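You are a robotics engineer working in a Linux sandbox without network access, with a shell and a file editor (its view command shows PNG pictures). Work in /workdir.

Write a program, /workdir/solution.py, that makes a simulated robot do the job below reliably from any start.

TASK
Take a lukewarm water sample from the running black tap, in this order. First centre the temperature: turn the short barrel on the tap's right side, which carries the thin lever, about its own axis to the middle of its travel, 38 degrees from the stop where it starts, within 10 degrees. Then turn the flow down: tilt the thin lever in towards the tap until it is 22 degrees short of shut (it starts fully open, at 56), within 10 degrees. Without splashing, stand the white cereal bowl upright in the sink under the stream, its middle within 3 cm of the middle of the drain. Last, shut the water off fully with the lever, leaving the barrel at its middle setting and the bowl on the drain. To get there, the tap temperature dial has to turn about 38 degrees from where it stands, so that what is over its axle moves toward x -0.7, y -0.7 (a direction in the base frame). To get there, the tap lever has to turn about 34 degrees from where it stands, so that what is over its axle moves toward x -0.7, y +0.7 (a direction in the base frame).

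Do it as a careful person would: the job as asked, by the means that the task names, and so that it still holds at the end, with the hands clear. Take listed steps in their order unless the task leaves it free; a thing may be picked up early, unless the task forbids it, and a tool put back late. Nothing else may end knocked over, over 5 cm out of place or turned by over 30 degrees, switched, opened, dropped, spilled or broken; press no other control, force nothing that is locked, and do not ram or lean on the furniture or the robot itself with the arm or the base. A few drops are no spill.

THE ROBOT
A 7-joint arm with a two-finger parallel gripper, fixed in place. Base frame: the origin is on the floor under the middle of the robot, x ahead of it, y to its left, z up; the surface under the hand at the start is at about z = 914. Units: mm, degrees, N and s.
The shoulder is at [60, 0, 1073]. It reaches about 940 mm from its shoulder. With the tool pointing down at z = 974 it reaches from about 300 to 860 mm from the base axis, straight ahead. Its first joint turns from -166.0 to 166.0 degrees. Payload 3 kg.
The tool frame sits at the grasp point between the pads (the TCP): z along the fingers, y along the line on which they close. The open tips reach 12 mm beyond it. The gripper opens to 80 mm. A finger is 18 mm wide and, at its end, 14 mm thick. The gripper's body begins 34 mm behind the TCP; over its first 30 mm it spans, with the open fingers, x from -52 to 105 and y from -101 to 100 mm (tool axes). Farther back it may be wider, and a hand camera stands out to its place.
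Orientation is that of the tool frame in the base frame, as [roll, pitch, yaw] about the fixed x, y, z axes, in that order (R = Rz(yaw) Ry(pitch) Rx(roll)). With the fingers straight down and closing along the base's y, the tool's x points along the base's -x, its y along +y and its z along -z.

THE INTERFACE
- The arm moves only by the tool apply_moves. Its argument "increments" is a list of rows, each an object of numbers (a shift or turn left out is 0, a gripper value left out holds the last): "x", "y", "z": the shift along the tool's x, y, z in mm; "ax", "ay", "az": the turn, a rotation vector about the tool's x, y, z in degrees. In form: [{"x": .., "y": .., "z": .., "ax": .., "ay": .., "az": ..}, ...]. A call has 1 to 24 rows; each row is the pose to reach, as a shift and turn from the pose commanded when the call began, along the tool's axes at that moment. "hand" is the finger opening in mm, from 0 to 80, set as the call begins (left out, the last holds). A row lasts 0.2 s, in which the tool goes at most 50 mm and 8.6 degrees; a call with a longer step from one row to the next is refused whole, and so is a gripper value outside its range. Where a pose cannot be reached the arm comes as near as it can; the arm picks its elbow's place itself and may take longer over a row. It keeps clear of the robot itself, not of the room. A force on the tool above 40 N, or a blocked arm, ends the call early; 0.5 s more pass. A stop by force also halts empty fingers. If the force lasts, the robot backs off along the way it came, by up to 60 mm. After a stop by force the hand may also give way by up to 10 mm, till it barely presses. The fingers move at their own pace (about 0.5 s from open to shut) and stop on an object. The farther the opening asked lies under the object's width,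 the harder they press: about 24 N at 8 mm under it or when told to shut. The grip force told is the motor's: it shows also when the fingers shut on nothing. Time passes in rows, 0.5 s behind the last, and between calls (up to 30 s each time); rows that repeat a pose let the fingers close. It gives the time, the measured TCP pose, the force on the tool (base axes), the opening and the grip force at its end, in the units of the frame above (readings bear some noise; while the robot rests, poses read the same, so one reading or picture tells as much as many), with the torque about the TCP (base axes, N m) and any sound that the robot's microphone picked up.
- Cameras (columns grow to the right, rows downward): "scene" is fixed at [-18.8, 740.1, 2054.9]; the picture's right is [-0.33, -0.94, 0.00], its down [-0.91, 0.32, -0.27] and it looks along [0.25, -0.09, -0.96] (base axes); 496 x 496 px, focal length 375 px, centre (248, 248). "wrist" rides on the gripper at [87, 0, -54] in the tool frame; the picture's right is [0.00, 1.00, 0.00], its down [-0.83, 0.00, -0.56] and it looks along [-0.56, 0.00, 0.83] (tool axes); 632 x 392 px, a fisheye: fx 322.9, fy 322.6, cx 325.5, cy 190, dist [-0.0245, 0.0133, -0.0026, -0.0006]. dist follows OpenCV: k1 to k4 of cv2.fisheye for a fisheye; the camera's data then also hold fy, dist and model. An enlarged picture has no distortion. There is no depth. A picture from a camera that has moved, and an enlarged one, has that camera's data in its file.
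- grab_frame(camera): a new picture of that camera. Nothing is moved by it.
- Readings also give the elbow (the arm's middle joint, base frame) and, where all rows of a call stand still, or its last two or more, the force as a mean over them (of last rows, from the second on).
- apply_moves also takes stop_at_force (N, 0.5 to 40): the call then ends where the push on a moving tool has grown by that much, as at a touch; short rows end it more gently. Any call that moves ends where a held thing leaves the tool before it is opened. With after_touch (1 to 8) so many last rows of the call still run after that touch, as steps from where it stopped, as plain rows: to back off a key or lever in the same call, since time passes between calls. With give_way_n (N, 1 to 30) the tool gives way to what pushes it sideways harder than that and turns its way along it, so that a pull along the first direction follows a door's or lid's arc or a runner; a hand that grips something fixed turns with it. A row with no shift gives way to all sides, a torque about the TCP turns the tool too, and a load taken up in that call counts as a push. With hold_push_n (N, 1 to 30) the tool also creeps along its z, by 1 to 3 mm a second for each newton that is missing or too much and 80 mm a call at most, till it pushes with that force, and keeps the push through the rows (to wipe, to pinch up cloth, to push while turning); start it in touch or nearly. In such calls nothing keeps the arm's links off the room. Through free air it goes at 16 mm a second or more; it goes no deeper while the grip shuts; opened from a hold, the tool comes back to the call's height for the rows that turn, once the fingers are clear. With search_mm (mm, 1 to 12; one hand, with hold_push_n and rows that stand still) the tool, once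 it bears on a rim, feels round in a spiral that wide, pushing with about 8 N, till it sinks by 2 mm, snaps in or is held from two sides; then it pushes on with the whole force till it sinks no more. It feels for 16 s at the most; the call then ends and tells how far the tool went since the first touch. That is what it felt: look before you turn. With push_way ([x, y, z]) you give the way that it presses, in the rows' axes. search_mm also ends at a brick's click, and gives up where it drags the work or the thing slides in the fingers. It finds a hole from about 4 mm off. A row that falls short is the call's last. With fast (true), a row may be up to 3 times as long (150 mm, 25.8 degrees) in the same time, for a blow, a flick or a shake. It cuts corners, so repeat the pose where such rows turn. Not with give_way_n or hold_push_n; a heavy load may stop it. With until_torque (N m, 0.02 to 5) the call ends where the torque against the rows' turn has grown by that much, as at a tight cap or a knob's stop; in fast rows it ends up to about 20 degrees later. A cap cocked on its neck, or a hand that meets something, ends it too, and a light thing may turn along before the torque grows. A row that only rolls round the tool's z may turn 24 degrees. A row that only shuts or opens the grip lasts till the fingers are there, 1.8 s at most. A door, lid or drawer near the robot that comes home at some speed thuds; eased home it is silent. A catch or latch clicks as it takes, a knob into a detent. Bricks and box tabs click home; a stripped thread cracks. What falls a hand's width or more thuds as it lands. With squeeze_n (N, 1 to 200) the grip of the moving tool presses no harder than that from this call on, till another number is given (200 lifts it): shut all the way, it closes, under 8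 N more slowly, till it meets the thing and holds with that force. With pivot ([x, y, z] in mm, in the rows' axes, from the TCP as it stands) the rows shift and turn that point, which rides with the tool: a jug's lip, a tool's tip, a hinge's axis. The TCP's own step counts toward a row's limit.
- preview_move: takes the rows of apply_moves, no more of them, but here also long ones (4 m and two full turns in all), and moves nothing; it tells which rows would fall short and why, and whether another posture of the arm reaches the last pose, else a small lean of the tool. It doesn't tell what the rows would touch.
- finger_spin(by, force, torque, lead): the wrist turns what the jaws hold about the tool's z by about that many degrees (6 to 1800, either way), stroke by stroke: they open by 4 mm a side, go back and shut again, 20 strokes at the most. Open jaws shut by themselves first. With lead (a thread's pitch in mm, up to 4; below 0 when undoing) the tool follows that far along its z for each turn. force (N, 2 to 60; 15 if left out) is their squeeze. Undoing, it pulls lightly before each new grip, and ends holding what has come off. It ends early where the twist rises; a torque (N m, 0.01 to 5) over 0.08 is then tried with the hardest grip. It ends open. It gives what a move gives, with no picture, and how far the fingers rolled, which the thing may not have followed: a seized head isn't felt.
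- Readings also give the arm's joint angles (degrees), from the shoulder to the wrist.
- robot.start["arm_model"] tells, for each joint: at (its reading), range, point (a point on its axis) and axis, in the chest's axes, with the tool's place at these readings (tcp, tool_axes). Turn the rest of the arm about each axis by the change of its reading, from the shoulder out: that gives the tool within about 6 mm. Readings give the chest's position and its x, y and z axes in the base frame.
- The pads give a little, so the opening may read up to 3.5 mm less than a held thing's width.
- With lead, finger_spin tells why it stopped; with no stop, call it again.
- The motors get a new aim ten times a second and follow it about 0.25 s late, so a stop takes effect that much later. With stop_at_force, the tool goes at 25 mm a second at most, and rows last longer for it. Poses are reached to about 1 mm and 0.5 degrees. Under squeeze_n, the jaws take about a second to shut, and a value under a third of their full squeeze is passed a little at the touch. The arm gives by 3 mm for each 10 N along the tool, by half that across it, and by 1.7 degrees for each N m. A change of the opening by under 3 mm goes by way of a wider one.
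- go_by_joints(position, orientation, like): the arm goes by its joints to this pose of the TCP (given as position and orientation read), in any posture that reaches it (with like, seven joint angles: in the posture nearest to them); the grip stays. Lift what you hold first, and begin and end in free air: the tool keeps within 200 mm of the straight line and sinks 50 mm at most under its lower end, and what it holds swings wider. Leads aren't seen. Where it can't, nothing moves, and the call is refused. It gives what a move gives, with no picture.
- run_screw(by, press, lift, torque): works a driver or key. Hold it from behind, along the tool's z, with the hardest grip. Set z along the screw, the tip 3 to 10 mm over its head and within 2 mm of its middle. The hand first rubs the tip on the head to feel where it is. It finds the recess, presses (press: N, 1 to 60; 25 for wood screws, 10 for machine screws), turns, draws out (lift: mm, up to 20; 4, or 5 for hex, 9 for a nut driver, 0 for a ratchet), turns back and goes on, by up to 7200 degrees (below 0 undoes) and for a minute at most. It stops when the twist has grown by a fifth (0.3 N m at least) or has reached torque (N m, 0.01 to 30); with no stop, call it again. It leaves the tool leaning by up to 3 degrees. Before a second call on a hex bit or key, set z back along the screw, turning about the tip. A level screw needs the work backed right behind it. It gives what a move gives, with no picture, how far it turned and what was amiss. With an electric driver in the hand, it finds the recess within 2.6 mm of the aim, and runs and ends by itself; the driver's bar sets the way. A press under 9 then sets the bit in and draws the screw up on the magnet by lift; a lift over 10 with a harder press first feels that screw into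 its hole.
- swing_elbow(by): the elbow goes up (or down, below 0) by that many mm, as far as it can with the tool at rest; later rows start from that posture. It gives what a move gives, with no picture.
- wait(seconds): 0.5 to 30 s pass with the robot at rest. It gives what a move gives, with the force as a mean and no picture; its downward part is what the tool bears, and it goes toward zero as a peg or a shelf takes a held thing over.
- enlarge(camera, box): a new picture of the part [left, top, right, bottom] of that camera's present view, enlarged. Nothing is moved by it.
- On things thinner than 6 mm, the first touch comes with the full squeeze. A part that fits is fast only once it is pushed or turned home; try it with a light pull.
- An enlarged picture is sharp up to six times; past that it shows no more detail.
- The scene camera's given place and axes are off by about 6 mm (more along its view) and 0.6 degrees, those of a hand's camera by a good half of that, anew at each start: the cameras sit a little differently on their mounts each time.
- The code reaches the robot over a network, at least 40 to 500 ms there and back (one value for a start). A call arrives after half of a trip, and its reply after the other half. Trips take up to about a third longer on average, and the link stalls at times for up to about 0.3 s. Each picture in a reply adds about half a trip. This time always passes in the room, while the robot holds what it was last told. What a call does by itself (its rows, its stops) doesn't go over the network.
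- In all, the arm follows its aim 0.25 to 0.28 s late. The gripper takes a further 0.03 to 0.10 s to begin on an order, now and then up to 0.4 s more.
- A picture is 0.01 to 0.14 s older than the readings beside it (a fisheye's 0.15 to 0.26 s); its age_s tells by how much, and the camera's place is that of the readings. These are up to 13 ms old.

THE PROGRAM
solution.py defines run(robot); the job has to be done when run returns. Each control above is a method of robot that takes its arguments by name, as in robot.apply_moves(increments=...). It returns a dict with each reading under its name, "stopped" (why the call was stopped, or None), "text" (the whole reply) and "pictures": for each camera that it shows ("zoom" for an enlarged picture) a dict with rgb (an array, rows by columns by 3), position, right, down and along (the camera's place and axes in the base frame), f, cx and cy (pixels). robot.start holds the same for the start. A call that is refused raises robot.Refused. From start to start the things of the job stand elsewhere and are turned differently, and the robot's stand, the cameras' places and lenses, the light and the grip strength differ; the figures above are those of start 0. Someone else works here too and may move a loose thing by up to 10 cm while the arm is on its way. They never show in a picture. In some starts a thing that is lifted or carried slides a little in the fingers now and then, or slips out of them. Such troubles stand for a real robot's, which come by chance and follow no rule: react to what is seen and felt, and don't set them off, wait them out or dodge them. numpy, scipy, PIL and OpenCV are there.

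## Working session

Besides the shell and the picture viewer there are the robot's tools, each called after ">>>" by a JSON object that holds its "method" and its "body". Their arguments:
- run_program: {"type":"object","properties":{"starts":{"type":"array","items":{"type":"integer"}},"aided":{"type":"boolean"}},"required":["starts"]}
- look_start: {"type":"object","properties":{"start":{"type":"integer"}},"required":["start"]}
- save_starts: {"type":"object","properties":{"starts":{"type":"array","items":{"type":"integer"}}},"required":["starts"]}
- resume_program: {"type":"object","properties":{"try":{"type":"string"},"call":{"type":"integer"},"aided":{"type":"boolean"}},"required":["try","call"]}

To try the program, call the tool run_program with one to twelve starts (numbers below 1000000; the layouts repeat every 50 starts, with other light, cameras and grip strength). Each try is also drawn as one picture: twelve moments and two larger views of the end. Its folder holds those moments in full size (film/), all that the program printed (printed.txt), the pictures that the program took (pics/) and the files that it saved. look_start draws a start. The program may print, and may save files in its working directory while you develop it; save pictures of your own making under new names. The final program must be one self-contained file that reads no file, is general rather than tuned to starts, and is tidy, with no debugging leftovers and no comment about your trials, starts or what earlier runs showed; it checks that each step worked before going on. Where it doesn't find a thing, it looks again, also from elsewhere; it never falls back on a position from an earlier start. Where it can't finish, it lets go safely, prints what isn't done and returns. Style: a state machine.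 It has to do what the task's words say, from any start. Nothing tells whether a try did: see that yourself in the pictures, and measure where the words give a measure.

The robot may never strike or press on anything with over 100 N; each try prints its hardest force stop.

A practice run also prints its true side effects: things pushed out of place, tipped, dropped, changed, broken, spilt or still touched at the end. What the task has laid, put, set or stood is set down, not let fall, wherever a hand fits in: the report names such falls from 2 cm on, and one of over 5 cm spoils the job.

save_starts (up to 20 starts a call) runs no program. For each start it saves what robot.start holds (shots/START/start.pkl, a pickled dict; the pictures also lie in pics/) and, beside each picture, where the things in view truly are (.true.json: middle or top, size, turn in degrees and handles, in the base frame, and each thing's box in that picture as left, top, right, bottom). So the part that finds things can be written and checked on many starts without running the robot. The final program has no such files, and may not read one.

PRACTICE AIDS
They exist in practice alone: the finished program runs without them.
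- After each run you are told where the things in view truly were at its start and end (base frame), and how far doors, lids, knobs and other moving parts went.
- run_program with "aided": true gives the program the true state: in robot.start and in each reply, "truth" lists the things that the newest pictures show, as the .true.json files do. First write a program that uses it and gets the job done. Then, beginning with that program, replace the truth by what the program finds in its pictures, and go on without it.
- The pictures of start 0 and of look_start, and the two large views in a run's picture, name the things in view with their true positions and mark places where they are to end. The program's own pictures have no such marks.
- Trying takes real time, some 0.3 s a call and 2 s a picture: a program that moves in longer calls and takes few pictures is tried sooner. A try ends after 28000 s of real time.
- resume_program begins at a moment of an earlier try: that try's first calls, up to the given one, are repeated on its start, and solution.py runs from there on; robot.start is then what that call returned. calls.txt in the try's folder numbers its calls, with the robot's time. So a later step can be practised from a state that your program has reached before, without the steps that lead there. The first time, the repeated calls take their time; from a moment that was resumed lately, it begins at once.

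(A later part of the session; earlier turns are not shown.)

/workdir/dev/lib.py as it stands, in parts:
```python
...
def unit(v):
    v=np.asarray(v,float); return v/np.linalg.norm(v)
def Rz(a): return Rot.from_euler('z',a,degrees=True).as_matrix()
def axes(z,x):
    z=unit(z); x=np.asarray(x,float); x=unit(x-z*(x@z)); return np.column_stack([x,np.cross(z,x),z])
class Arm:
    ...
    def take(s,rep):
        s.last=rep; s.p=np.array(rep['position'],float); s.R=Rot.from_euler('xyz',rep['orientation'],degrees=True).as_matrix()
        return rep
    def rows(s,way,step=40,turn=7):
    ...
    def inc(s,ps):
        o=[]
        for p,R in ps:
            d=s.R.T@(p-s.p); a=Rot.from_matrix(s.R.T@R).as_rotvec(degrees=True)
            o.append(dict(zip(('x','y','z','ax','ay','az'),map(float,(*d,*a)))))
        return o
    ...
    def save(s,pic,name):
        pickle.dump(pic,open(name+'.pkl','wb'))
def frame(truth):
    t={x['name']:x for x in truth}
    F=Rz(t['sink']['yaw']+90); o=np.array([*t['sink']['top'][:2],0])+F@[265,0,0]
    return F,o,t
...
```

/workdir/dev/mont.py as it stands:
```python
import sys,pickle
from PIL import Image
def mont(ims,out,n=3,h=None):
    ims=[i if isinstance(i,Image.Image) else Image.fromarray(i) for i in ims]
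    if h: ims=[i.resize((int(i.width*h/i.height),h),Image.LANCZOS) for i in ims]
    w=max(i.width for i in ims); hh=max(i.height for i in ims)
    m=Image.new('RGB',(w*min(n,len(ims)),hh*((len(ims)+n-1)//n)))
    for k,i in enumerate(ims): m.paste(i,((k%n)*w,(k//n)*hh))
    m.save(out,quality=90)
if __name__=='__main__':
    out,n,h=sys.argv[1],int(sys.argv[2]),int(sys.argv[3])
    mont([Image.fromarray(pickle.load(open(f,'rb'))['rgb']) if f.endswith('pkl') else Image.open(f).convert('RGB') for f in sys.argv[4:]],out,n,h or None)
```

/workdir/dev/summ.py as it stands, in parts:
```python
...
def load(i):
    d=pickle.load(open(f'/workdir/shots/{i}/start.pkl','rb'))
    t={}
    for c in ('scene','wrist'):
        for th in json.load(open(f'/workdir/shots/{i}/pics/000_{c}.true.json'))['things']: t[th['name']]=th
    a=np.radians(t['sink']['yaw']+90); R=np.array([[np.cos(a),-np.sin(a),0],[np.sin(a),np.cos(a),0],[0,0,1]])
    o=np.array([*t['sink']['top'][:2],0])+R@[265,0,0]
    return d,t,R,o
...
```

View /workdir/dev/a.jpg

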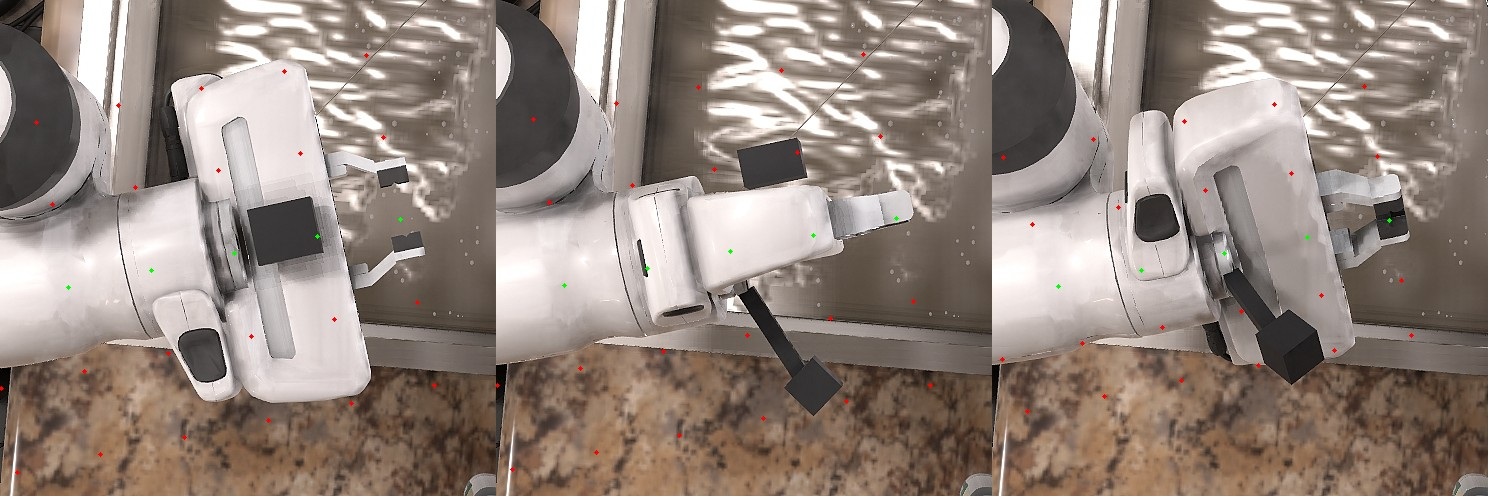

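```bash
cd /workdir; cat > dev/model.py <<'E'
import sys; sys.path.insert(0,'/workdir/dev')
from lib import *; from summ import load
AM=load(0)[0]['arm_model']; CH=np.array([0,0,1073.])
Q0=np.array(AM['at']); PT=np.array(AM['point'])+CH; AX=np.array([unit(a) for a in AM['axis']]); TCP=np.array(AM['tcp'])+CH; TR=Rot.from_matrix(np.array(AM['tool_axes']).T).as_matrix(); RG=np.array(AM['range'])
def rod(a,t):
    K=np.array([[0,-a[2],a[1]],[a[2],0,-a[0]],[-a[1],a[0],0]]); return np.eye(3)+np.sin(t)*K+(1-np.cos(t))*K@K
def fk(q):
    R=np.eye(3); t=np.zeros(3); P=[];A=[]
    for i in range(7):
        P.append(R@PT[i]+t); A.append(R@AX[i]); r=rod(AX[i],np.radians(q[i]-Q0[i])); t=R@(PT[i]-r@PT[i])+t; R=R@r
    return R@TCP+t,R@TR,np.array(P),np.array(A)
def ik(p,R,q=None,n=40):
    if q is None:
        az=np.degrees(np.arctan2(p[1],p[0]-60)); q=np.array([az,15,0,90,0,70,0.])
        _,R0,_,_=fk(q); 
        M=R0.T@R; q[6]=np.clip(np.degrees(np.arctan2(M[1,0]-M[0,1],M[0,0]+M[1,1])),-200,119)
        if q[6]>=119: q[6]=110
    q=q.copy()
    for it in range(n):
        p0,R0,P,A=fk(q); e=np.r_[(p-p0)/300,cv2.Rodrigues(R@R0.T)[0].ravel()]
        J=np.vstack([np.cross(A,p0-P).T/300,A.T]); Ji=J.T@np.linalg.inv(J@J.T+1e-3*np.eye(6))
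        g=np.zeros(7); g[2]=-np.radians(q[2])*.3; g[4]=-np.radians(q[4])*.1
        dq=Ji@e+(np.eye(7)-Ji@J)@g*(it<n-6); dq*=min(1,.3/abs(dq).max()); q=np.clip(q+np.degrees(dq),RG[:,0],RG[:,1])
    return q,np.linalg.norm(e)*300
def box(lo,hi,s=8):
    g=np.meshgrid(*[np.linspace(a,b,max(2,int((b-a)/s)+1)) for a,b in zip(lo,hi)],indexing='ij'); P=np.stack(g,-1).reshape(-1,3)
    return P[(np.isclose(P,lo)|np.isclose(P,hi)).any(1)]
def tube(r,z0,z1,c=(0,0)):
    a,z=np.meshgrid(np.linspace(0,6.283,24),np.linspace(z0,z1,int(abs(z1-z0)/12)+2)); return np.column_stack([c[0]+r*np.cos(a).ravel(),c[1]+r*np.sin(a).ravel(),z.ravel()])
HAND=np.vstack([box((-20,-101,-50),(20,101,-34)),box((-28,-101,-100),(28,101,-50)),box((-52,-22,-88),(-28,22,-46)),box((70,-15,-84),(105,15,-48)),box((28,-6,-100),(75,6,-72)),tube(46,-100,-290),tube(25,-105,-145,(45,45)),tube(25,-105,-145,(45,-45))])
def fingers(op): 
    f=np.vstack([box((-9,op/2,-10),(9,op/2+14,12),5),box((-10,op/2+8,-34),(10,op/2+27,-14),6)]); return np.vstack([f,f*[1,-1,1]])
def seg(P,a,b,r):
    a=np.array(a,float);e=np.array(b,float)-a; t=np.clip((P-a)@e/(e@e),0,1); return np.linalg.norm(P-a-t[:,None]*e,axis=1)-r
def cyl(P,a,b,r):
    a=np.array(a,float);b=np.array(b,float); L=np.linalg.norm(b-a); e=(b-a)/L; q=P-(a+b)/2; h=q@e
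    x=np.linalg.norm(q-h[...,None]*e,axis=-1)-r; y=np.abs(h)-L/2
    return np.minimum(np.maximum(x,y),0)+np.hypot(np.maximum(x,0),np.maximum(y,0))
def sbox(P,lo,hi):
    d=np.maximum(np.array(lo)-P,P-np.array(hi)); return np.linalg.norm(np.maximum(d,0),axis=1)+np.minimum(d.max(1),0)
NECK=[(0,-4.5,1000),(0,-4.5,1135),(-9,-6,1161),(-36,-10,1180),(-75,-15,1188),(-114,-21,1185),(-145,-25,1173),(-164,-28,1158),(-172,-29,1130)]
def obst(P):
    return dict(wall=np.minimum(72-P[:,0],sbox(P,(55,-2000,0),(99,2000,1020))),sill=sbox(P,(40,-2000,1185),(99,2000,2000)),
      counter=np.min([sbox(P,(-40,-2000,0),(99,2000,918)),sbox(P,(-540,-2000,0),(99,-375,918)),sbox(P,(-540,-2000,0),(-470,2000,918)),sbox(P,(-540,375,0),(99,2000,918)),sbox(P,(-540,-999,0),(99,999,695))],0),
      body=cyl(P,(0,-4.5,914),(0,-4.5,1019),23),neck=np.min([seg(P,a,b,12.5) for a,b in zip(NECK,NECK[1:])],0),
      stream=seg(P,(-176,-31,1125),(-178,-28,695),6),sprayer=sbox(P,(-30,-345,914),(45,-280,1083)),shelf=sbox(P,(-145,-2000,1300),(99,-465,2000)))
def lever(al,be):
    B=Rot.from_rotvec([0,-be,0],degrees=True).as_matrix(); L=B@Rot.from_rotvec([al,0,0],degrees=True).as_matrix()
    return np.array([0,-67,975])+B@[0,0,9],L
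BASES=[(-855,-450,45),(-805,-500,-45),(-705,-650,0),(-755,-650,-45),(-755,-650,-90),(-855,-250,45),(-805,-600,-45),(-755,-550,0),(-855,-450,-45),(-855,-351,45),(-755,-650,0)]
def tobase(b,p,R):
    F=Rz(b[2]); return F@(p-[b[0],b[1],0]),F@R
def clear(p,R,op=None,extra=None):
    P=HAND if op is None else np.vstack([HAND,fingers(op)]); P=P@R.T+p
    o={k:v.min() for k,v in obst(P).items()}
    if extra: o.update(extra(P))
    return o
def armclear(b,q):
    _,_,P,A=fk(q); F=Rz(b[2]); P=P@F+[b[0],b[1],0]
    S=np.vstack([P[5],P[3]+(P[5]-P[3])*np.linspace(0,1,8)[:,None]]); return {'arm_'+k:v.min()-65 for k,v in obst(S).items()}
def dirv(az,el): az,el=np.radians([az,el]); return np.array([np.cos(az)*np.cos(el),np.sin(az)*np.cos(el),-np.sin(el)])
E
cat > dev/opt1.py <<'E'
from model import *
def evalposes(poses,ops,extra=None,doik=True):
    cs=[clear(p,R,op,ex) for (p,R),op,ex in zip(poses,ops,extra or [None]*len(poses))]; c={k:min(x[k] for x in cs) for k in cs[0]}
    return c
def ikall(poses):
    out=[];c={}
    for b in BASES:
        q=None
        for p,R in poses:
            q,e=ik(*tobase(b,p,R),q); out.append([*q,e])
            for k,v in armclear(b,q).items(): c[k]=min(v,c.get(k,1e9))
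    out=np.array(out); return out,c
def show(tag,c,poses):
    o,ac=ikall(poses); c={**c,**ac}; w=sorted(c,key=c.get)[:3]
    print(tag,{k:int(c[k]) for k in w},'err',o[:,7].max().round(),'q4min',int(o[:,3].min()),'q5',o[:,4].min().round(),o[:,4].max().round(),'q6',o[:,5].min().round(),o[:,5].max().round(),'q7',o[:,6].min().round(),o[:,6].max().round(),flush=True)
if __name__=='__main__':
  for name,s0,s1 in (('dial',(56,0),(56,38)),('down',(56,38),(22,38)),('shut',(22,38),(-2,38))):
    print(name); res=[]
    for az in range(0,91,15):
      for el in range(10,81,10):
        d=dirv(az,el); A,L=lever(*s0); l=L[:,2]; y=unit(np.cross(l,d)); x=np.cross(y,d)
        if x[2]-.3*x[0]<0 : pass
        for sg in (1,-1):
          R=np.column_stack([x*sg,y*sg,d]); 
          if R[:,0]@[-.7,-.5,-.5]<-.2: continue
          poses=[(A+48*l-50*d,R)]
          for t in (0,.5,1):
            A1,L1=lever(*(np.array(s0)*(1-t)+np.array(s1)*t)); poses.append((A1+48*L1[:,2],L1@L.T@R))
          poses.append((poses[-1][0]-50*poses[-1][1][:,2],poses[-1][1]))
          c=evalposes(poses,[34,34,10,34,34]); g=np.degrees(np.arccos(-d@l))
          res.append((min(min(c.values()),25)+.01*min(c.values()),(az,el,sg,int(g),R[:,0].round(1).tolist()),c,poses))
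    res.sort(key=lambda r:-r[0])
    for r in res[:12]: show(r[1],r[2],[r[3][1],r[3][3]])
  print('barrel'); res=[]
  for phi in range(30,60,5):
    for psi in range(0,45,5):
      for sh in (0,4):
       for v in (-64,-68):
        poses=[];ex=[]
        for be,back in ((0,30),(0,0),(19,0),(38,0),(38,30)):
            f=np.radians(phi+be); s=np.radians(psi); n=np.array([-np.sin(f),0,np.cos(f)]); z=-(n*np.cos(s)+np.array([0,-1,0])*np.sin(s)); R=axes(z,(0,-1,0))
            poses.append((np.array([0,v,975])+n*sh-z*back,R)); A,L=lever(56,be); ex.append(lambda P,A=A,L=L:{'lever':cyl(P,A,A+62*L[:,2],5).min()})
        c=evalposes(poses,[60,60,45,60,60],ex); res.append((min(c.values()),(phi,psi,sh,v),c,poses))
  res.sort(key=lambda r:-r[0])
  for r in res[:6]: show(r[1],r[2],[r[3][1],r[3][3]])
E
cd dev; time python3 opt1.py
```

```text
dial
(15, 50, -1, 55, [0.4, -0.9, 0.2]) {'wall': 18, 'counter': 25, 'neck': 27} err 46.0 q4min 51 q5 -55.0 52.0 q6 -33.0 33.0 q7 -130.0 12.0
(30, 50, -1, 45, [0.5, -0.8, 0.0]) {'wall': 16, 'counter': 18, 'sill': 32} err 25.0 q4min 53 q5 -14.0 50.0 q6 -33.0 29.0 q7 -132.0 -73.0
(0, 50, -1, 64, [0.3, -0.9, 0.3]) {'neck': 15, 'wall': 16, 'arm_stream': 17} err 40.0 q4min 39 q5 -112.0 55.0 q6 -33.0 46.0 q7 -125.0 22.0
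(30, 50, 1, 45, [-0.5, 0.8, -0.0]) {'stream': 14, 'wall': 16, 'counter': 18} err 25.0 q4min 53 q5 -14.0 53.0 q6 -33.0 29.0 q7 48.0 107.0
(45, 50, 1, 36, [-0.6, 0.8, 0.1]) {'wall': 10, 'counter': 16, 'sill': 21} err 1.0 q4min 48 q5 -39.0 36.0 q6 -33.0 36.0 q7 41.0 88.0
(45, 50, -1, 36, [0.6, -0.8, -0.1]) {'wall': 10, 'counter': 16, 'sill': 21} err 1.0 q4min 48 q5 -39.0 36.0 q6 -33.0 36.0 q7 -139.0 -92.0
(15, 40, -1, 58, [0.5, -0.9, 0.3]) {'counter': 8, 'arm_stream': 24, 'stream': 25} err 129.0 q4min 48 q5 -123.0 66.0 q6 -33.0 41.0 q7 -151.0 28.0
(75, 40, 1, 13, [-0.8, 0.5, 0.3]) {'wall': 6, 'counter': 8, 'sill': 11} err 14.0 q4min 28 q5 -26.0 117.0 q6 -22.0 59.0 q7 -58.0 72.0
(60, 30, 1, 25, [-0.9, 0.4, -0.3]) {'sprayer': 5, 'counter': 5, 'arm_counter': 13} err 68.0 q4min 54 q5 -51.0 148.0 q6 -33.0 43.0 q7 -117.0 55.0
(60, 40, 1, 24, [-0.8, 0.5, 0.1]) {'counter': 3, 'wall': 28, 'sill': 31} err 20.0 q4min 49 q5 -40.0 116.0 q6 -33.0 41.0 q7 -73.0 71.0
(30, 40, 1, 47, [-0.6, 0.8, -0.2]) {'counter': 2, 'stream': 26, 'wall': 29} err 97.0 q4min 59 q5 -19.0 44.0 q6 -33.0 12.0 q7 29.0 105.0
(30, 40, -1, 47, [0.6, -0.8, 0.2]) {'counter': 2, 'wall': 29, 'neck': 36} err 97.0 q4min 59 q5 -19.0 44.0 q6 -33.0 12.0 q7 -151.0 -75.0
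down
(60, 30, 1, 7, [-0.6, 0.6, 0.4]) {'stream': 9, 'neck': 9, 'wall': 31} err 11.0 q4min 64 q5 -13.0 84.0 q6 -8.0 39.0 q7 12.0 119.0
(60, 40, -1, 15, [0.1, -0.7, -0.7]) {'sprayer': 3, 'stream': 5, 'wall': 12} err 0.0 q4min 50 q5 -20.0 52.0 q6 7.0 43.0 q7 -116.0 -14.0
(60, 30, -1, 7, [0.6, -0.6, -0.4]) {'sprayer': 2, 'wall': 21, 'neck': 30} err 0.0 q4min 64 q5 -24.0 84.0 q6 -8.0 39.0 q7 -168.0 -44.0
(45, 30, -1, 20, [0.7, -0.7, -0.1]) {'neck': -1, 'sprayer': 13, 'stream': 18} err 0.0 q4min 62 q5 -43.0 78.0 q6 -15.0 32.0 q7 -189.0 -40.0
(60, 50, -1, 24, [-0.1, -0.8, -0.6]) {'stream': -2, 'neck': -1, 'wall': 7} err 14.0 q4min 13 q5 -17.0 37.0 q6 20.0 71.0 q7 -92.0 -8.0
(15, 20, 1, 48, [-0.3, 0.9, -0.3]) {'stream': -3, 'neck': 0, 'arm_stream': 30} err 95.0 q4min 53 q5 -29.0 45.0 q6 -31.0 46.0 q7 61.0 119.0
(75, 60, -1, 34, [-0.4, -0.8, -0.5]) {'wall': -3, 'neck': 1, 'arm_neck': 9} err 54.0 q4min 16 q5 -8.0 25.0 q6 42.0 84.0 q7 -65.0 0.0
(30, 20, -1, 34, [0.6, -0.8, 0.3]) {'stream': -4, 'neck': 3, 'counter': 16} err 0.0 q4min 63 q5 -61.0 33.0 q6 -32.0 35.0 q7 -131.0 -34.0
(30, 20, 1, 34, [-0.6, 0.8, -0.3]) {'stream': -4, 'neck': 3, 'counter': 16} err 37.0 q4min 66 q5 -39.0 33.0 q6 -32.0 26.0 q7 49.0 119.0
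(45, 40, -1, 23, [0.4, -0.8, -0.4]) {'neck': -4, 'stream': 13, 'sprayer': 18} err 0.0 q4min 48 q5 -34.0 52.0 q6 -1.0 48.0 q7 -140.0 -26.0
(45, 20, 1, 21, [-0.7, 0.6, -0.3]) {'arm_neck': -38, 'arm_stream': -30, 'stream': -4} err 0.0 q4min 69 q5 -43.0 101.0 q6 -30.0 28.0 q7 -66.0 119.0
(45, 10, 1, 26, [-0.6, 0.5, -0.6]) {'arm_neck': -18, 'arm_stream': -14, 'stream': -5} err 61.0 q4min 62 q5 -47.0 142.0 q6 -33.0 38.0 q7 -102.0 80.0
shut
(60, 30, 1, 26, [0.4, -0.7, -0.6]) {'sprayer': 19, 'arm_neck': 27, 'stream': 28} err 0.0 q4min 64 q5 -10.0 81.0 q6 -7.0 37.0 q7 -147.0 -39.0
(75, 30, -1, 36, [-0.7, 0.5, 0.6]) {'neck': 18, 'sprayer': 18, 'body': 22} err 0.0 q4min 54 q5 13.0 72.0 q6 16.0 55.0 q7 26.0 97.0
(75, 30, 1, 36, [0.7, -0.5, -0.6]) {'sprayer': 16, 'wall': 18, 'body': 22} err 0.0 q4min 54 q5 13.0 72.0 q6 16.0 55.0 q7 -154.0 -83.0
(60, 20, 1, 34, [0.3, -0.5, -0.8]) {'sprayer': 13, 'arm_neck': 15, 'arm_stream': 18} err 0.0 q4min 65 q5 -32.0 111.0 q6 -18.0 42.0 q7 -161.0 -36.0
(60, 40, 1, 20, [0.6, -0.7, -0.4]) {'neck': 11, 'body': 21, 'arm_neck': 27} err 0.0 q4min 53 q5 -11.0 52.0 q6 8.0 37.0 q7 -150.0 -58.0
(60, 10, 1, 43, [0.3, -0.4, -0.9]) {'counter': 8, 'sprayer': 14, 'stream': 17} err 18.0 q4min 65 q5 -44.0 131.0 q6 -33.0 48.0 q7 -170.0 -8.0
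(75, 10, -1, 51, [-0.5, 0.3, 0.8]) {'sprayer': 8, 'wall': 21, 'body': 31} err 0.0 q4min 58 q5 49.0 111.0 q6 1.0 62.0 q7 10.0 62.0
(75, 20, -1, 43, [-0.6, 0.4, 0.7]) {'sprayer': 7, 'wall': 22, 'body': 27} err 0.0 q4min 57 q5 24.0 94.0 q6 3.0 58.0 q7 19.0 89.0
(60, 40, -1, 20, [-0.6, 0.7, 0.4]) {'neck': 4, 'stream': 19, 'body': 21} err 5.0 q4min 53 q5 -8.0 52.0 q6 8.0 37.0 q7 30.0 119.0
(45, 40, 1, 10, [0.2, -0.8, -0.5]) {'stream': 0, 'neck': 8, 'arm_neck': 30} err 0.0 q4min 53 q5 -28.0 52.0 q6 -0.0 36.0 q7 -125.0 -16.0
(75, 40, 1, 30, [0.8, -0.5, -0.3]) {'neck': 0, 'wall': 6, 'sprayer': 10} err 0.0 q4min 44 q5 5.0 53.0 q6 24.0 54.0 q7 -157.0 -87.0
(75, 40, -1, 30, [-0.8, 0.5, 0.3]) {'neck': 0, 'body': 16, 'stream': 19} err 0.0 q4min 44 q5 5.0 53.0 q6 24.0 54.0 q7 23.0 93.0
barrel
(35, 10, 4, -64) {'arm_counter': -44, 'arm_stream': 0, 'counter': 7} err 212.0 q4min 6 q5 -90.0 48.0 q6 -33.0 49.0 q7 -103.0 35.0
(35, 10, 4, -68) {'arm_counter': -44, 'arm_stream': 2, 'lever': 5} err 215.0 q4min 6 q5 -91.0 49.0 q6 -33.0 48.0 q7 -104.0 36.0
(35, 15, 4, -64) {'arm_counter': -44, 'lever': 4, 'counter': 6} err 140.0 q4min 6 q5 -72.0 48.0 q6 -33.0 44.0 q7 -105.0 27.0
(40, 10, 4, -64) {'arm_counter': -43, 'arm_stream': -12, 'counter': 4} err 149.0 q4min 6 q5 -100.0 50.0 q6 -33.0 42.0 q7 -117.0 42.0
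(40, 10, 4, -68) {'arm_counter': -43, 'arm_stream': -9, 'counter': 4} err 156.0 q4min 6 q5 -101.0 48.0 q6 -33.0 42.0 q7 -116.0 43.0
(35, 10, 0, -64) {'arm_stream': -1, 'lever': 4, 'counter': 6} err 14.0 q4min 29 q5 -89.0 47.0 q6 -32.0 44.0 q7 -102.0 34.0
real	0m22.482s
user	0m20.649s
sys	0m0.095s
```

```bash
cd /workdir/dev; cat > opt2.py <<'E'
from opt1 import *
AZ=range(10,81,10); EL=range(20,66,7)
for st in ((56,0),(56,19),(56,38),(39,38),(22,38),(0,38)):
    A,L=lever(*st); l=L[:,2]; print(st,'  cols az',list(AZ),' cell: clearance,limit / min q6 / gamma')
    for el in EL:
        row=f'{el:3d} '
        for az in AZ:
            d=dirv(az,el); y=unit(np.cross(l,d)); x=np.cross(y,d)
            if x@[0,-1,-.3]<0: x,y=-x,-y
            R=np.column_stack([x,y,d]); p=A+49*l
            c=evalposes([(p,R),(p-45*d,R)],[30,30]); o,ac=ikall([(p,R)]); c.update(ac); w=min(c,key=c.get)
            row+=f"{int(c[w]):4d}{w.replace('arm_','A')[:3]}/{int(o[:,5].min()):3d}{'!' if o[:,7].max()>2 else ' '}/{int(np.degrees(np.arccos(-d@l))):2d} "
        print(row)
E
time python3 opt2.py
```

```text
(56, 0)   cols az [10, 20, 30, 40, 50, 60, 70, 80]  cell: clearance,limit / min q6 / gamma
 20   22cou/-27 /70   16cou/-26 /62   12cou/-28 /54   12cou/-28 /46    3spr/-24!/37  -19spr/-13!/30   -9spr/ 23 /22  -32spr/ 34!/16 
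 27   25nec/-18 /67   29cou/-16 /59   24cou/-19 /51   19cou/-18!/43    4spr/-14!/34  -14spr/ -7!/26   -6spr/ 19 /18  -19wal/ 31!/11 
 34   23nec/ -8 /64   31nec/ -7 /56   33wal/ -9 /48   22wal/ -8 /41    8wal/ -4 /32   -9spr/  3 /24  -21spr/ 18 /16  -25wal/ 31!/ 8 
 41   25nec/  2 /61   28wal/  3 /54   29wal/  0 /47   20wal/  1 /39    8wal/  5 /32   -2wal/ 12 /24  -11wal/ 22 /17  -17wal/ 33!/10 
 48   21wal/ 13 /59   21wal/ 13 /52   20wal/ 11 /46   17wal/ 12 /39   11wal/ 15 /32    3wal/ 21 /26  -10wal/ 28!/20  -25wal/ 38!/15 
 55    9wal/ 24 /57    8wal/ 24 /51    6wal/ 22 /45    2wal/ 23 /40   -3wal/ 26 /34  -10wal/ 30!/29  -19wal/ 36!/25  -27wal/ 44!/22 
 62   -2wal/ 36!/55   -3wal/ 36!/51   -5wal/ 34!/46   -8wal/ 35!/41  -13wal/ 37!/37  -18wal/ 41!/33  -23wal/ 46!/30  -27wal/ 52!/28 
(56, 19)   cols az [10, 20, 30, 40, 50, 60, 70, 80]  cell: clearance,limit / min q6 / gamma
 20   31cou/-29 /61   23cou/-28 /52   17cou/-30 /44   10cou/-29 /35   10spr/-26!/27  -12spr/-15!/19  -11wal/ 22 /13  -32spr/ 33 /12 
 27   34nec/-19 /58   34cou/-18 /49   27cou/-20 /41   22cou/-19!/32   15spr/-16!/24   -9spr/ -9!/16   -4spr/ 19 / 8  -27spr/ 31 / 5 
 34   34nec/ -9 /55   40nec/ -9 /47   34spr/-10 /39   21spr/-10 /31   17wal/ -6 /23    2wal/  0 /14   -9spr/ 17 / 6  -11spr/ 30 / 2 
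 41   36nec/  0 /53   38wal/  1 /46   34spr/  0 /38   20spr/  0 /31   14spr/  3 /23    9wal/ 10 /16   -4wal/ 21 /10  -16wal/ 32!/ 9 
 48   30wal/ 11 /52   28wal/ 11 /45   24wal/ 10 /39   19wal/ 10 /32   10wal/ 14 /26    0wal/ 19 /20   -8wal/ 27 /17  -14wal/ 36!/16 
 55   18wal/ 22 /51   16wal/ 23 /46   12wal/ 21 /40    7wal/ 21 /35    1wal/ 25 /30   -5wal/ 29 /26   -8wal/ 34!/23  -15wal/ 42!/23 
 62    8wal/ 34!/51    6wal/ 34 /47    3wal/ 32 /42    0wal/ 33 /38   -3wal/ 35!/34   -6wal/ 39!/32  -11wal/ 44!/30  -16wal/ 50!/30 
(56, 38)   cols az [10, 20, 30, 40, 50, 60, 70, 80]  cell: clearance,limit / min q6 / gamma
 20   37cou/-30 /52   27cou/-30 /43   17cou/-31 /34   11cou/-31 /25    6cou/-28!/17   -6spr/-18 / 9  -23spr/ 22 / 6  -18spr/ 33 /13 
 27   46nec/-21 /50   42cou/-20 /42   33cou/-22 /33   21spr/-21 /24   12spr/-17 /15    9wal/-10 / 6  -21spr/ 12!/ 2  -32spr/ 30 /11 
 34   49str/-11 /49   49wal/-10 /41   39spr/-12 /33   22spr/-11 /24   11spr/ -8 /16    0spr/ -2 /10   -4wal/ 16 / 8   -6spr/ 29 /13 
 41   45nec/ -1 /49   47wal/  0 /41   40spr/ -2 /34   25spr/ -1 /27   15spr/  1 /20    4spr/  8 /16   -6spr/ 19 /15   -7spr/ 30 /18 
 48   39wal/  9 /49   35wal/ 10 /42   30wal/  8 /36   23wal/  9 /30   16wal/ 12 /25    9wal/ 17 /22   -2wal/ 25 /21  -11wal/ 34!/23 
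 55   29wal/ 20 /50   26wal/ 20 /44   22wal/ 19 /39   18wal/ 20 /35   12wal/ 23 /31    5wal/ 27 /29   -1wal/ 32 /28   -7wal/ 40!/30 
 62   19wal/ 31 /51   17wal/ 32 /47   14wal/ 31 /43   10wal/ 31 /40    6wal/ 33 /37    2wal/ 37!/36    0wal/ 41!/35   -3wal/ 47!/36 
(39, 38)   cols az [10, 20, 30, 40, 50, 60, 70, 80]  cell: clearance,limit / min q6 / gamma
 20    7nec/-30 /40   18nec/-30 /33   29cou/-31 /26   37spr/-30 /20   15spr/-27 /17    8spr/-18 /18  -18spr/ 21 /23  -13spr/ 33 /29 
 27   20nec/-21 /37   27nec/-20 /29   37nec/-21 /21   36cou/-21 /15   16spr/-17 /11    4spr/-10 /12   -1spr/ 17 /18   -6spr/ 29 /25 
 34   24nec/-11 /34   33nec/-10 /26   39nec/-11 /18   41Ane/-11 /10   15spr/ -7 / 4   16spr/ -1 / 6    4wal/ 16 /14  -17spr/ 28 /22 
 41   34nec/  0 /32   41nec/  0 /25   47nec/ -1 /17   36spr/  0 /10   27wal/  2 / 3   18spr/  8 / 6    2spr/ 19 /13   -5spr/ 30 /21 
 48   34nec/  9 /32   42wal/ 10 /25   36wal/  9 /19   30wal/  9 /13   23wal/ 13 /10   16spr/ 17 /11   13spr/ 25 /16   10spr/ 34!/22 
 55   33nec/ 20 /33   34wal/ 21 /27   29wal/ 20 /23   23wal/ 20 /19   21wal/ 23 /17   16wal/ 27 /17   16spr/ 33 /20   13spr/ 40!/25 
 62   20str/ 32 /35   23wal/ 32 /31   21wal/ 32 /27   19wal/ 32 /25   19wal/ 34 /24   19wal/ 38!/24   11wal/ 42!/26   13wal/ 48!/29 
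(22, 38)   cols az [10, 20, 30, 40, 50, 60, 70, 80]  cell: clearance,limit / min q6 / gamma
 20   -4str/-30 /32   -4str/-30 /29   10str/-30 /27   23str/-30 /27   28spr/-26 /30   13spr/-18 /34   -8spr/ 20 /40   -6spr/ 31 /46 
 27    5str/-20 /27   -3str/-20 /22    9str/-20 /20   23str/-20 /20   37str/-16 /23   13spr/-10 /28    1spr/ 16 /34    3spr/ 28 /41 
 34    8nec/-10 /21   -2nec/-10 /16    8str/-10 /13   23str/-10 /13   36wal/ -6 /18   29spr/ -1 /23   23wal/ 15 /30    1spr/ 28 /37 
 41    3nec/  0 /17    6nec/  0 /11    5nec/  0 / 6   30str/  0 / 7   36wal/  3 /13   30wal/  9 /20   13wal/ 19 /26    1spr/ 30 /33 
 48   20nec/ 10 /15   30nec/ 10 / 9   41wal/ 10 / 2   16nec/ 10 / 4   19nec/ 14 /11   20nec/ 18 /18   17wal/ 25 /24    6wal/ 34!/31 
 55   13str/ 21 /16    9str/ 21 /11    1nec/ 21 / 8   12nec/ 21 / 9   12nec/ 24 /13   10nec/ 28 /18   11wal/ 34 /24    5wal/ 41!/29 
 62   -2str/ 32 /20   -1nec/ 32 /16    5nec/ 33 /15    3nec/ 33 /15   12nec/ 35 /17   16nec/ 38!/21    8nec/ 43!/25    4nec/ 49!/30 
(0, 38)   cols az [10, 20, 30, 40, 50, 60, 70, 80]  cell: clearance,limit / min q6 / gamma
 20   -3str/-29 /32   -4str/-29 /35   -4str/-28 /39   13str/-28 /44   28str/-25 /50   23spr/-17 /56   10spr/ 18 /62    0spr/ 30 /68 
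 27   -3str/-19 /26   -5str/-20 /29   -3str/-18 /33   16str/-19 /38   32str/-14 /44   29spr/ -9 /50   18spr/ 14 /56   12spr/ 27 /63 
 34   -2str/ -9 /19   -4str/-10 /23    1str/ -8 /28   20Ane/ -9 /33   32bod/ -5 /39   30bod/  0 /45   27wal/ 14 /52   19wal/ 27 /58 
 41   -4str/  0 /12   -3str/  0 /17   11str/  1 /23   28Ane/  1 /29   29bod/  5 /35   27bod/ 10 /41   25bod/ 19 /47   15wal/ 30 /53 
 48   -3str/ 11 / 7    8str/ 10 /13   29bod/ 12 /19   27bod/ 11 /25   24bod/ 15 /31   23bod/ 19 /37   20sil/ 26 /43   11wal/ 35!/48 
 55  -10nec/ 22 / 6   -3nec/ 21 /12    2nec/ 23 /17    5nec/ 23 /23    5nec/ 25 /29    5nec/ 30 /34    3nec/ 35!/39    0nec/ 42!/45 
 62  -10nec/ 33!/11  -10nec/ 33!/14  -10nec/ 34 /18  -11nec/ 34 /23   -9nec/ 36!/28  -11nec/ 39!/32  -11nec/ 44!/37  -11nec/ 51!/41 /workdir/dev/model.py:23: RuntimeWarning: divide by zero encountered in scalar divide
  dq=Ji@e+(np.eye(7)-Ji@J)@g*(it<n-6); dq*=min(1,.3/abs(dq).max()); q=np.clip(q+np.degrees(dq),RG[:,0],RG[:,1])

real	0m51.799s
user	0m50.762s
sys	0m0.053s
```

```bash
cd /workdir; cat > dev/lib2.py <<'E'
def dirv(az,el): az,el=np.radians([az,el]); return np.array([np.cos(az)*np.cos(el),np.sin(az)*np.cos(el),-np.sin(el)])
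def lever(al,be):
    B=Rot.from_rotvec([0,-be,0],degrees=True).as_matrix(); L=B@Rot.from_rotvec([al,0,0],degrees=True).as_matrix()
    return np.array([0,-67,975])+B@[0,0,9],L
class Arm2(Arm):
    def go(s,way,step=40,turn=7,hold=0,**kw):
        ps=s.rows(way,step,turn); ps+=ps[-1:]*hold
        for i in range(0,len(ps),24):
            ch=ps[i:i+24]; rep=s.take(s.r.apply_moves(increments=s.inc(ch),**kw)); s.m=s.p.copy(); s.mR=s.R.copy()
            if rep['stopped']: print('STOP',rep['stopped']); break
            if np.linalg.norm(s.p-ch[-1][0])<12: s.p,s.R=np.array(ch[-1][0]),ch[-1][1]
            else: print('SHORT',rep['text'])
        return rep
    def say(s,tag):
        r=s.last; print(tag,'t',r['time'],'err',(s.m-s.p).round(1),round(np.degrees(Rot.from_matrix(s.R.T@s.mR).magnitude()),1),'F',r['contact_force'],'T',r['wrist_torque'],'op',r['opening'],r['grasp_force'],'q',np.round(r['joint angles']).astype(int).tolist(),[(k,v) for k,v in r.items() if 'sound' in k or 'heard' in k])
E
cat > dev/e4.py <<'E'
def run(robot):
    a=Arm2(robot); F,o,t=frame(robot.start['truth'])
    W=lambda p,R:(o+F@np.array(p,float),F@R)
    def look(tag):
        r=robot.grab_frame(camera='wrist'); a.save(r['pictures']['wrist'],'w'+tag); t={x['name']:x for x in r['truth']}
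        print('   ',tag,[t[n]['now'] for n in ('tap lever','tap temperature dial') if n in t])
    d=dirv(30,48)
    def grip(al,be,back=0):
        A,L=lever(al,be); l=L[:,2]
        y=unit(np.cross(lever(56,be)[1][:,2],d)); R=np.column_stack([np.cross(y,d),y,d])
        if R[1,0]>0: R=R*[-1,-1,1]
        return W(A+49*l-back*d,R)
    LOOK=W((-170,-175,1060),axes(dirv(25,50),(0,0,-1)))
    a.go([W((-300,-260,1150),axes(dirv(25,60),(0,0,-1)))],hand=30); a.say('hub')
    a.go([LOOK]); a.say('look'); look('0')
    for k,(s0,s1) in enumerate((((56,0),(56,38)),((56,38),(22,38)),((22,38),(-2,38)))):
        a.go([grip(*s0,120),grip(*s0,45)]); a.say('pre'); look(f'{k}a')
        a.go([grip(*s0)],step=15,hold=1); a.say('at')
        a.go([grip(*s0)],hand=0,squeeze_n=15,hold=4); a.say('shut'); look(f'{k}b')
        for j in range(4):
            a.go([grip(*(np.array(s0)+(np.array(s1)-s0)*f)) for f in (j+np.arange(1,4)/3)/4]); a.say('mv'); 
        look(f'{k}c')
        a.go([grip(*s1)],hand=30,hold=2); a.say('open')
        a.go([grip(*s1,45),grip(*s1,120),LOOK]); a.say('look'); look(f'{k}d')
E
cat dev/lib.py dev/lib2.py dev/e4.py > solution.py
```

```text
(no output)
```

>>> {"method": "run_program", "body": {"starts": [4], "aided": true}}

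```text
start 4: the program ran to its end; ended at 59 s after 42 calls; force stops 0; side effects: none; picture: runs/006_start4/film.png
truly, at the start (base frame, mm): tap temperature dial middle [948.0, -120.0, 975.0], turned to 0.0 degrees (shut 0.0, open 75.0); tap lever middle [926.0, -141.0, 1003.0], turned to 56.0 degrees (shut 0.0, open 56.0); cereal bowl middle [342.0, -218.0, 948.0], turned 53.0 degrees; sink top [806.0, 113.0, 695.0], turned -135.0 degrees; flip lid middle [636.0, -352.0, 1085.0], turned to 112.0 degrees (shut 0.0, open 125.0); sprayer trigger middle [751.0, -283.0, 1032.0], slid to -0.0 (shut 0.0, open 5.0); dish soap bottle middle [624.0, -340.0, 992.0], turned -135.0 degrees; side sprayer middle [782.0, -303.0, 999.0], turned -135.0 degrees; arrow card middle [564.0, -476.0, 1402.0], turned 135.0 degrees; vase middle [648.0, -454.0, 1442.0], turned -139.0 degrees
truly, at the end (base frame, mm): tap temperature dial middle [948.0, -120.0, 975.0], turned to 37.7 degrees (shut 0.0, open 75.0); tap lever middle [925.0, -105.0, 1009.0], turned to 5.2 degrees (shut 0.0, open 56.0); cereal bowl middle [342.0, -218.0, 948.0], turned 53.0 degrees; sink top [806.0, 113.0, 695.0], turned -135.0 degrees; sprayer trigger middle [751.0, -283.0, 1032.0], slid to -0.0 (shut 0.0, open 5.0); side sprayer middle [782.0, -303.0, 999.0], turned -135.0 degrees; flip lid middle [636.0, -352.0, 1085.0], turned to 112.0 degrees (shut 0.0, open 125.0); dish soap bottle middle [624.0, -340.0, 992.0], turned -135.0 degrees; hand-written notice middle [1031.0, -142.0, 1157.0], turned -135.0 degrees; soap pump middle [1162.0, 85.0, 1092.0], slid to -0.0 (shut 0.0, open 14.0); foam soap bottle middle [1159.0, 82.0, 992.0], turned -135.0 degrees
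truly, parts that move: tap temperature dial turns from 0 (shut) to 75 (open) degrees: 0 at the start, 0 to 38.2 on the way, 37.7 at the end; tap lever turns from 0 (shut) to 56 (open) degrees: 56 at the start, 5.2 to 56 on the way, 5.2 at the end; flip lid turns from 0 (shut) to 125 (open) degrees: 112 at the start, 112 to 112 on the way, 112 at the end; sprayer trigger slides from 0 (shut) to 5 (open) mm: -0 at the start, -0 to -0 on the way, -0 at the end; soap pump slides from 0 (shut) to 14 (open) mm: -0 at the start, -0 to -0 on the way, -0 at the end; sash window slides from 0 (shut) to 380 (open) mm: -0 at the start, -0 to -0 on the way, -0 at the end
 1, 116, -36, 13, 44] []
    0d [56.0, 37.9]
pre t 25.5 err [-0.1  0.1  0.1] 0.2 F [0.3, -0.6, 0.1] T [0.0, -0.03, -0.02] op 30.1 0.0 q [-24, 38, 18, 85, -38, 19, -34] []
    1a [56.0, 37.9]
at t 27.1 err [ 0.3  0.5 -0.4] 0.2 F [-0.4, -0.6, -0.3] T [0.0, -0.03, 0.0] op 30.1 0.0 q [-22, 47, 17, 76, -38, 20, -35] []
shut t 29.5 err [ 0.3  0.6 -0.1] 0.2 F [0.1, -0.6, -0.2] T [0.02, 0.0, 0.03] op 11.3 13.7 q [-22, 47, 17, 76, -38, 20, -35] []
    1b [56.0, 38.2]
mv t 30.8 err [-0.3 -2.3 -2.1] 0.6 F [-1.3, -3.6, -3.1] T [-0.07, 0.09, -0.06] op 11.3 14.0 q [-22, 46, 17, 75, -38, 21, -35] []
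mv t 32.0 err [-0.5 -2.6 -2.1] 0.6 F [-1.6, -3.3, -2.2] T [-0.05, 0.1, -0.05] op 11.3 13.6 q [-22, 46, 17, 75, -38, 22, -35] []
mv t 33.8 err [-0.8 -2.2 -1.5] 0.4 F [-3.3, -2.8, -0.6] T [-0.08, 0.09, -0.05] op 11.3 15.9 q [-21, 46, 17, 75, -38, 22, -35] []
mv t 35.0 err [-0.7 -2.  -0.5] 0.6 F [-4.7, -2.2, -0.7] T [-0.02, 0.14, 0.0] op 11.3 16.0 q [-20, 47, 17, 74, -38, 23, -35] []
    1c [25.9, 37.5]
open t 37.0 err [-0.7 -2.  -0.5] 0.6 F [-0.1, 0.1, -0.2] T [0.03, 0.02, 0.03] op 30.0 0.1 q [-20, 47, 17, 74, -38, 23, -35] []
look t 40.6 err [-1.1 -0.4  0.5] 0.1 F [-0.5, 0.8, -0.6] T [0.02, 0.04, 0.0] op 30.0 0.1 q [-10, 14, 1, 116, -36, 13, 44] []
    1d [25.9, 37.5]
pre t 44.1 err [-0.6  0.3 -1.3] 0.1 F [-0.1, -0.7, -0.4] T [-0.02, -0.01, -0.01] op 30.0 0.0 q [-22, 38, 18, 83, -38, 21, -33] []
    2a [25.9, 37.5]
at t 45.8 err [ 0.4 -0.2 -1. ] 0.1 F [0.3, -0.8, -0.3] T [0.0, -0.01, -0.01] op 30.0 0.1 q [-20, 47, 17, 74, -38, 22, -35] []
shut t 48.5 err [ 0.3 -0.2 -0.6] 0.1 F [-0.2, -0.1, 0.3] T [0.01, -0.05, 0.01] op 11.4 14.2 q [-20, 47, 17, 74, -38, 22, -34] []
    2b [25.9, 38.0]
mv t 49.8 err [-1.  -2.2 -1.2] 0.3 F [-3.1, -3.0, -0.1] T [-0.02, 0.06, -0.07] op 11.4 14.0 q [-20, 47, 16, 73, -38, 23, -34] []
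mv t 51.0 err [-1.5 -2.3 -0.5] 0.2 F [-3.1, -2.6, -1.0] T [-0.05, 0.12, -0.05] op 11.4 13.5 q [-19, 47, 17, 72, -37, 23, -34] []
mv t 52.3 err [-2.  -2.5 -0.1] 0.3 F [-4.9, -2.5, -0.5] T [0.01, 0.09, -0.02] op 11.4 14.8 q [-19, 48, 16, 71, -37, 24, -34] []
mv t 53.5 err [-2.2 -2.1  0.5] 0.3 F [-4.1, -3.9, -0.2] T [-0.03, 0.12, -0.03] op 11.4 14.2 q [-18, 48, 16, 70, -37, 25, -34] []
    2c [5.3, 37.7]
open t 55.4 err [-2.2 -2.1  0.5] 0.3 F [0.2, -0.4, 0.0] T [-0.01, -0.01, 0.01] op 30.0 0.1 q [-18, 48, 16, 70, -37, 24, -34] []
look t 59.1 err [-0.5  1.2  0.4] 0.1 F [1.0, -0.3, -0.2] T [-0.02, 0.01, 0.02] op 30.0 0.1 q [-8, 14, 0, 116, -36, 13, 44] []
    2d [5.2, 37.7]
```

```bash
cd /workdir; R=$(ls -d runs/* | tail -1); head -12 $R/printed.txt;  python3 dev/mont.py dev/a.jpg 4 290 $R/w[012][abcd].pkl
```

```text
hub t 1.8 err [ 1.9 -0.4  0.3] 0.2 F [0.1, -0.3, 0.3] T [0.01, 0.0, 0.03] op 29.6 0.0 q [-11, -17, 7, 135, -11, 33, 24] []
look t 3.4 err [0.5 2.1 0. ] 0.2 F [0.1, 0.0, -0.5] T [-0.04, -0.02, -0.06] op 29.6 0.1 q [-13, 14, 5, 116, -38, 14, 46] []
    0 [56.0, 0.0]
pre t 7.7 err [ 0.3  1.2 -0.8] 0.2 F [-0.6, 1.1, -0.3] T [-0.01, -0.04, -0.02] op 29.6 0.0 q [-28, 42, 24, 79, -41, 23, -64] []
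    0a [56.0, 0.0]
at t 9.3 err [-0.5  1.2  0.3] 0.1 F [-0.3, 0.7, -0.1] T [0.02, 0.02, -0.01] op 29.6 0.1 q [-26, 51, 23, 68, -41, 24, -66] []
shut t 11.7 err [-0.3  1.3  0.6] 0.1 F [-1.1, 1.0, 0.1] T [0.03, 0.06, -0.01] op 11.3 14.6 q [-26, 51, 23, 68, -41, 24, -66] []
    0b [55.9, 0.2]
mv t 13.1 err [0.6 0.8 1.1] 0.5 F [3.5, 1.4, 2.1] T [-0.17, 0.13, 0.06] op 11.4 14.2 q [-25, 50, 22, 70, -40, 24, -61] []
mv t 14.3 err [1.1 0.4 1.9] 0.6 F [2.2, 2.5, 3.5] T [-0.21, 0.21, 0.11] op 11.1 14.7 q [-24, 49, 20, 72, -39, 23, -54] []
mv t 15.5 err [-0.1  1.4  1.3] 0.2 F [1.7, 1.9, 1.7] T [0.04, 0.04, 0.09] op 11.0 14.2 q [-24, 48, 19, 74, -40, 21, -44] []
mv t 16.7 err [-0.1  0.7  0.7] 0.0 F [2.3, 0.4, 2.6] T [-0.02, -0.02, 0.0] op 11.0 13.9 q [-23, 47, 17, 76, -38, 20, -35] []
```

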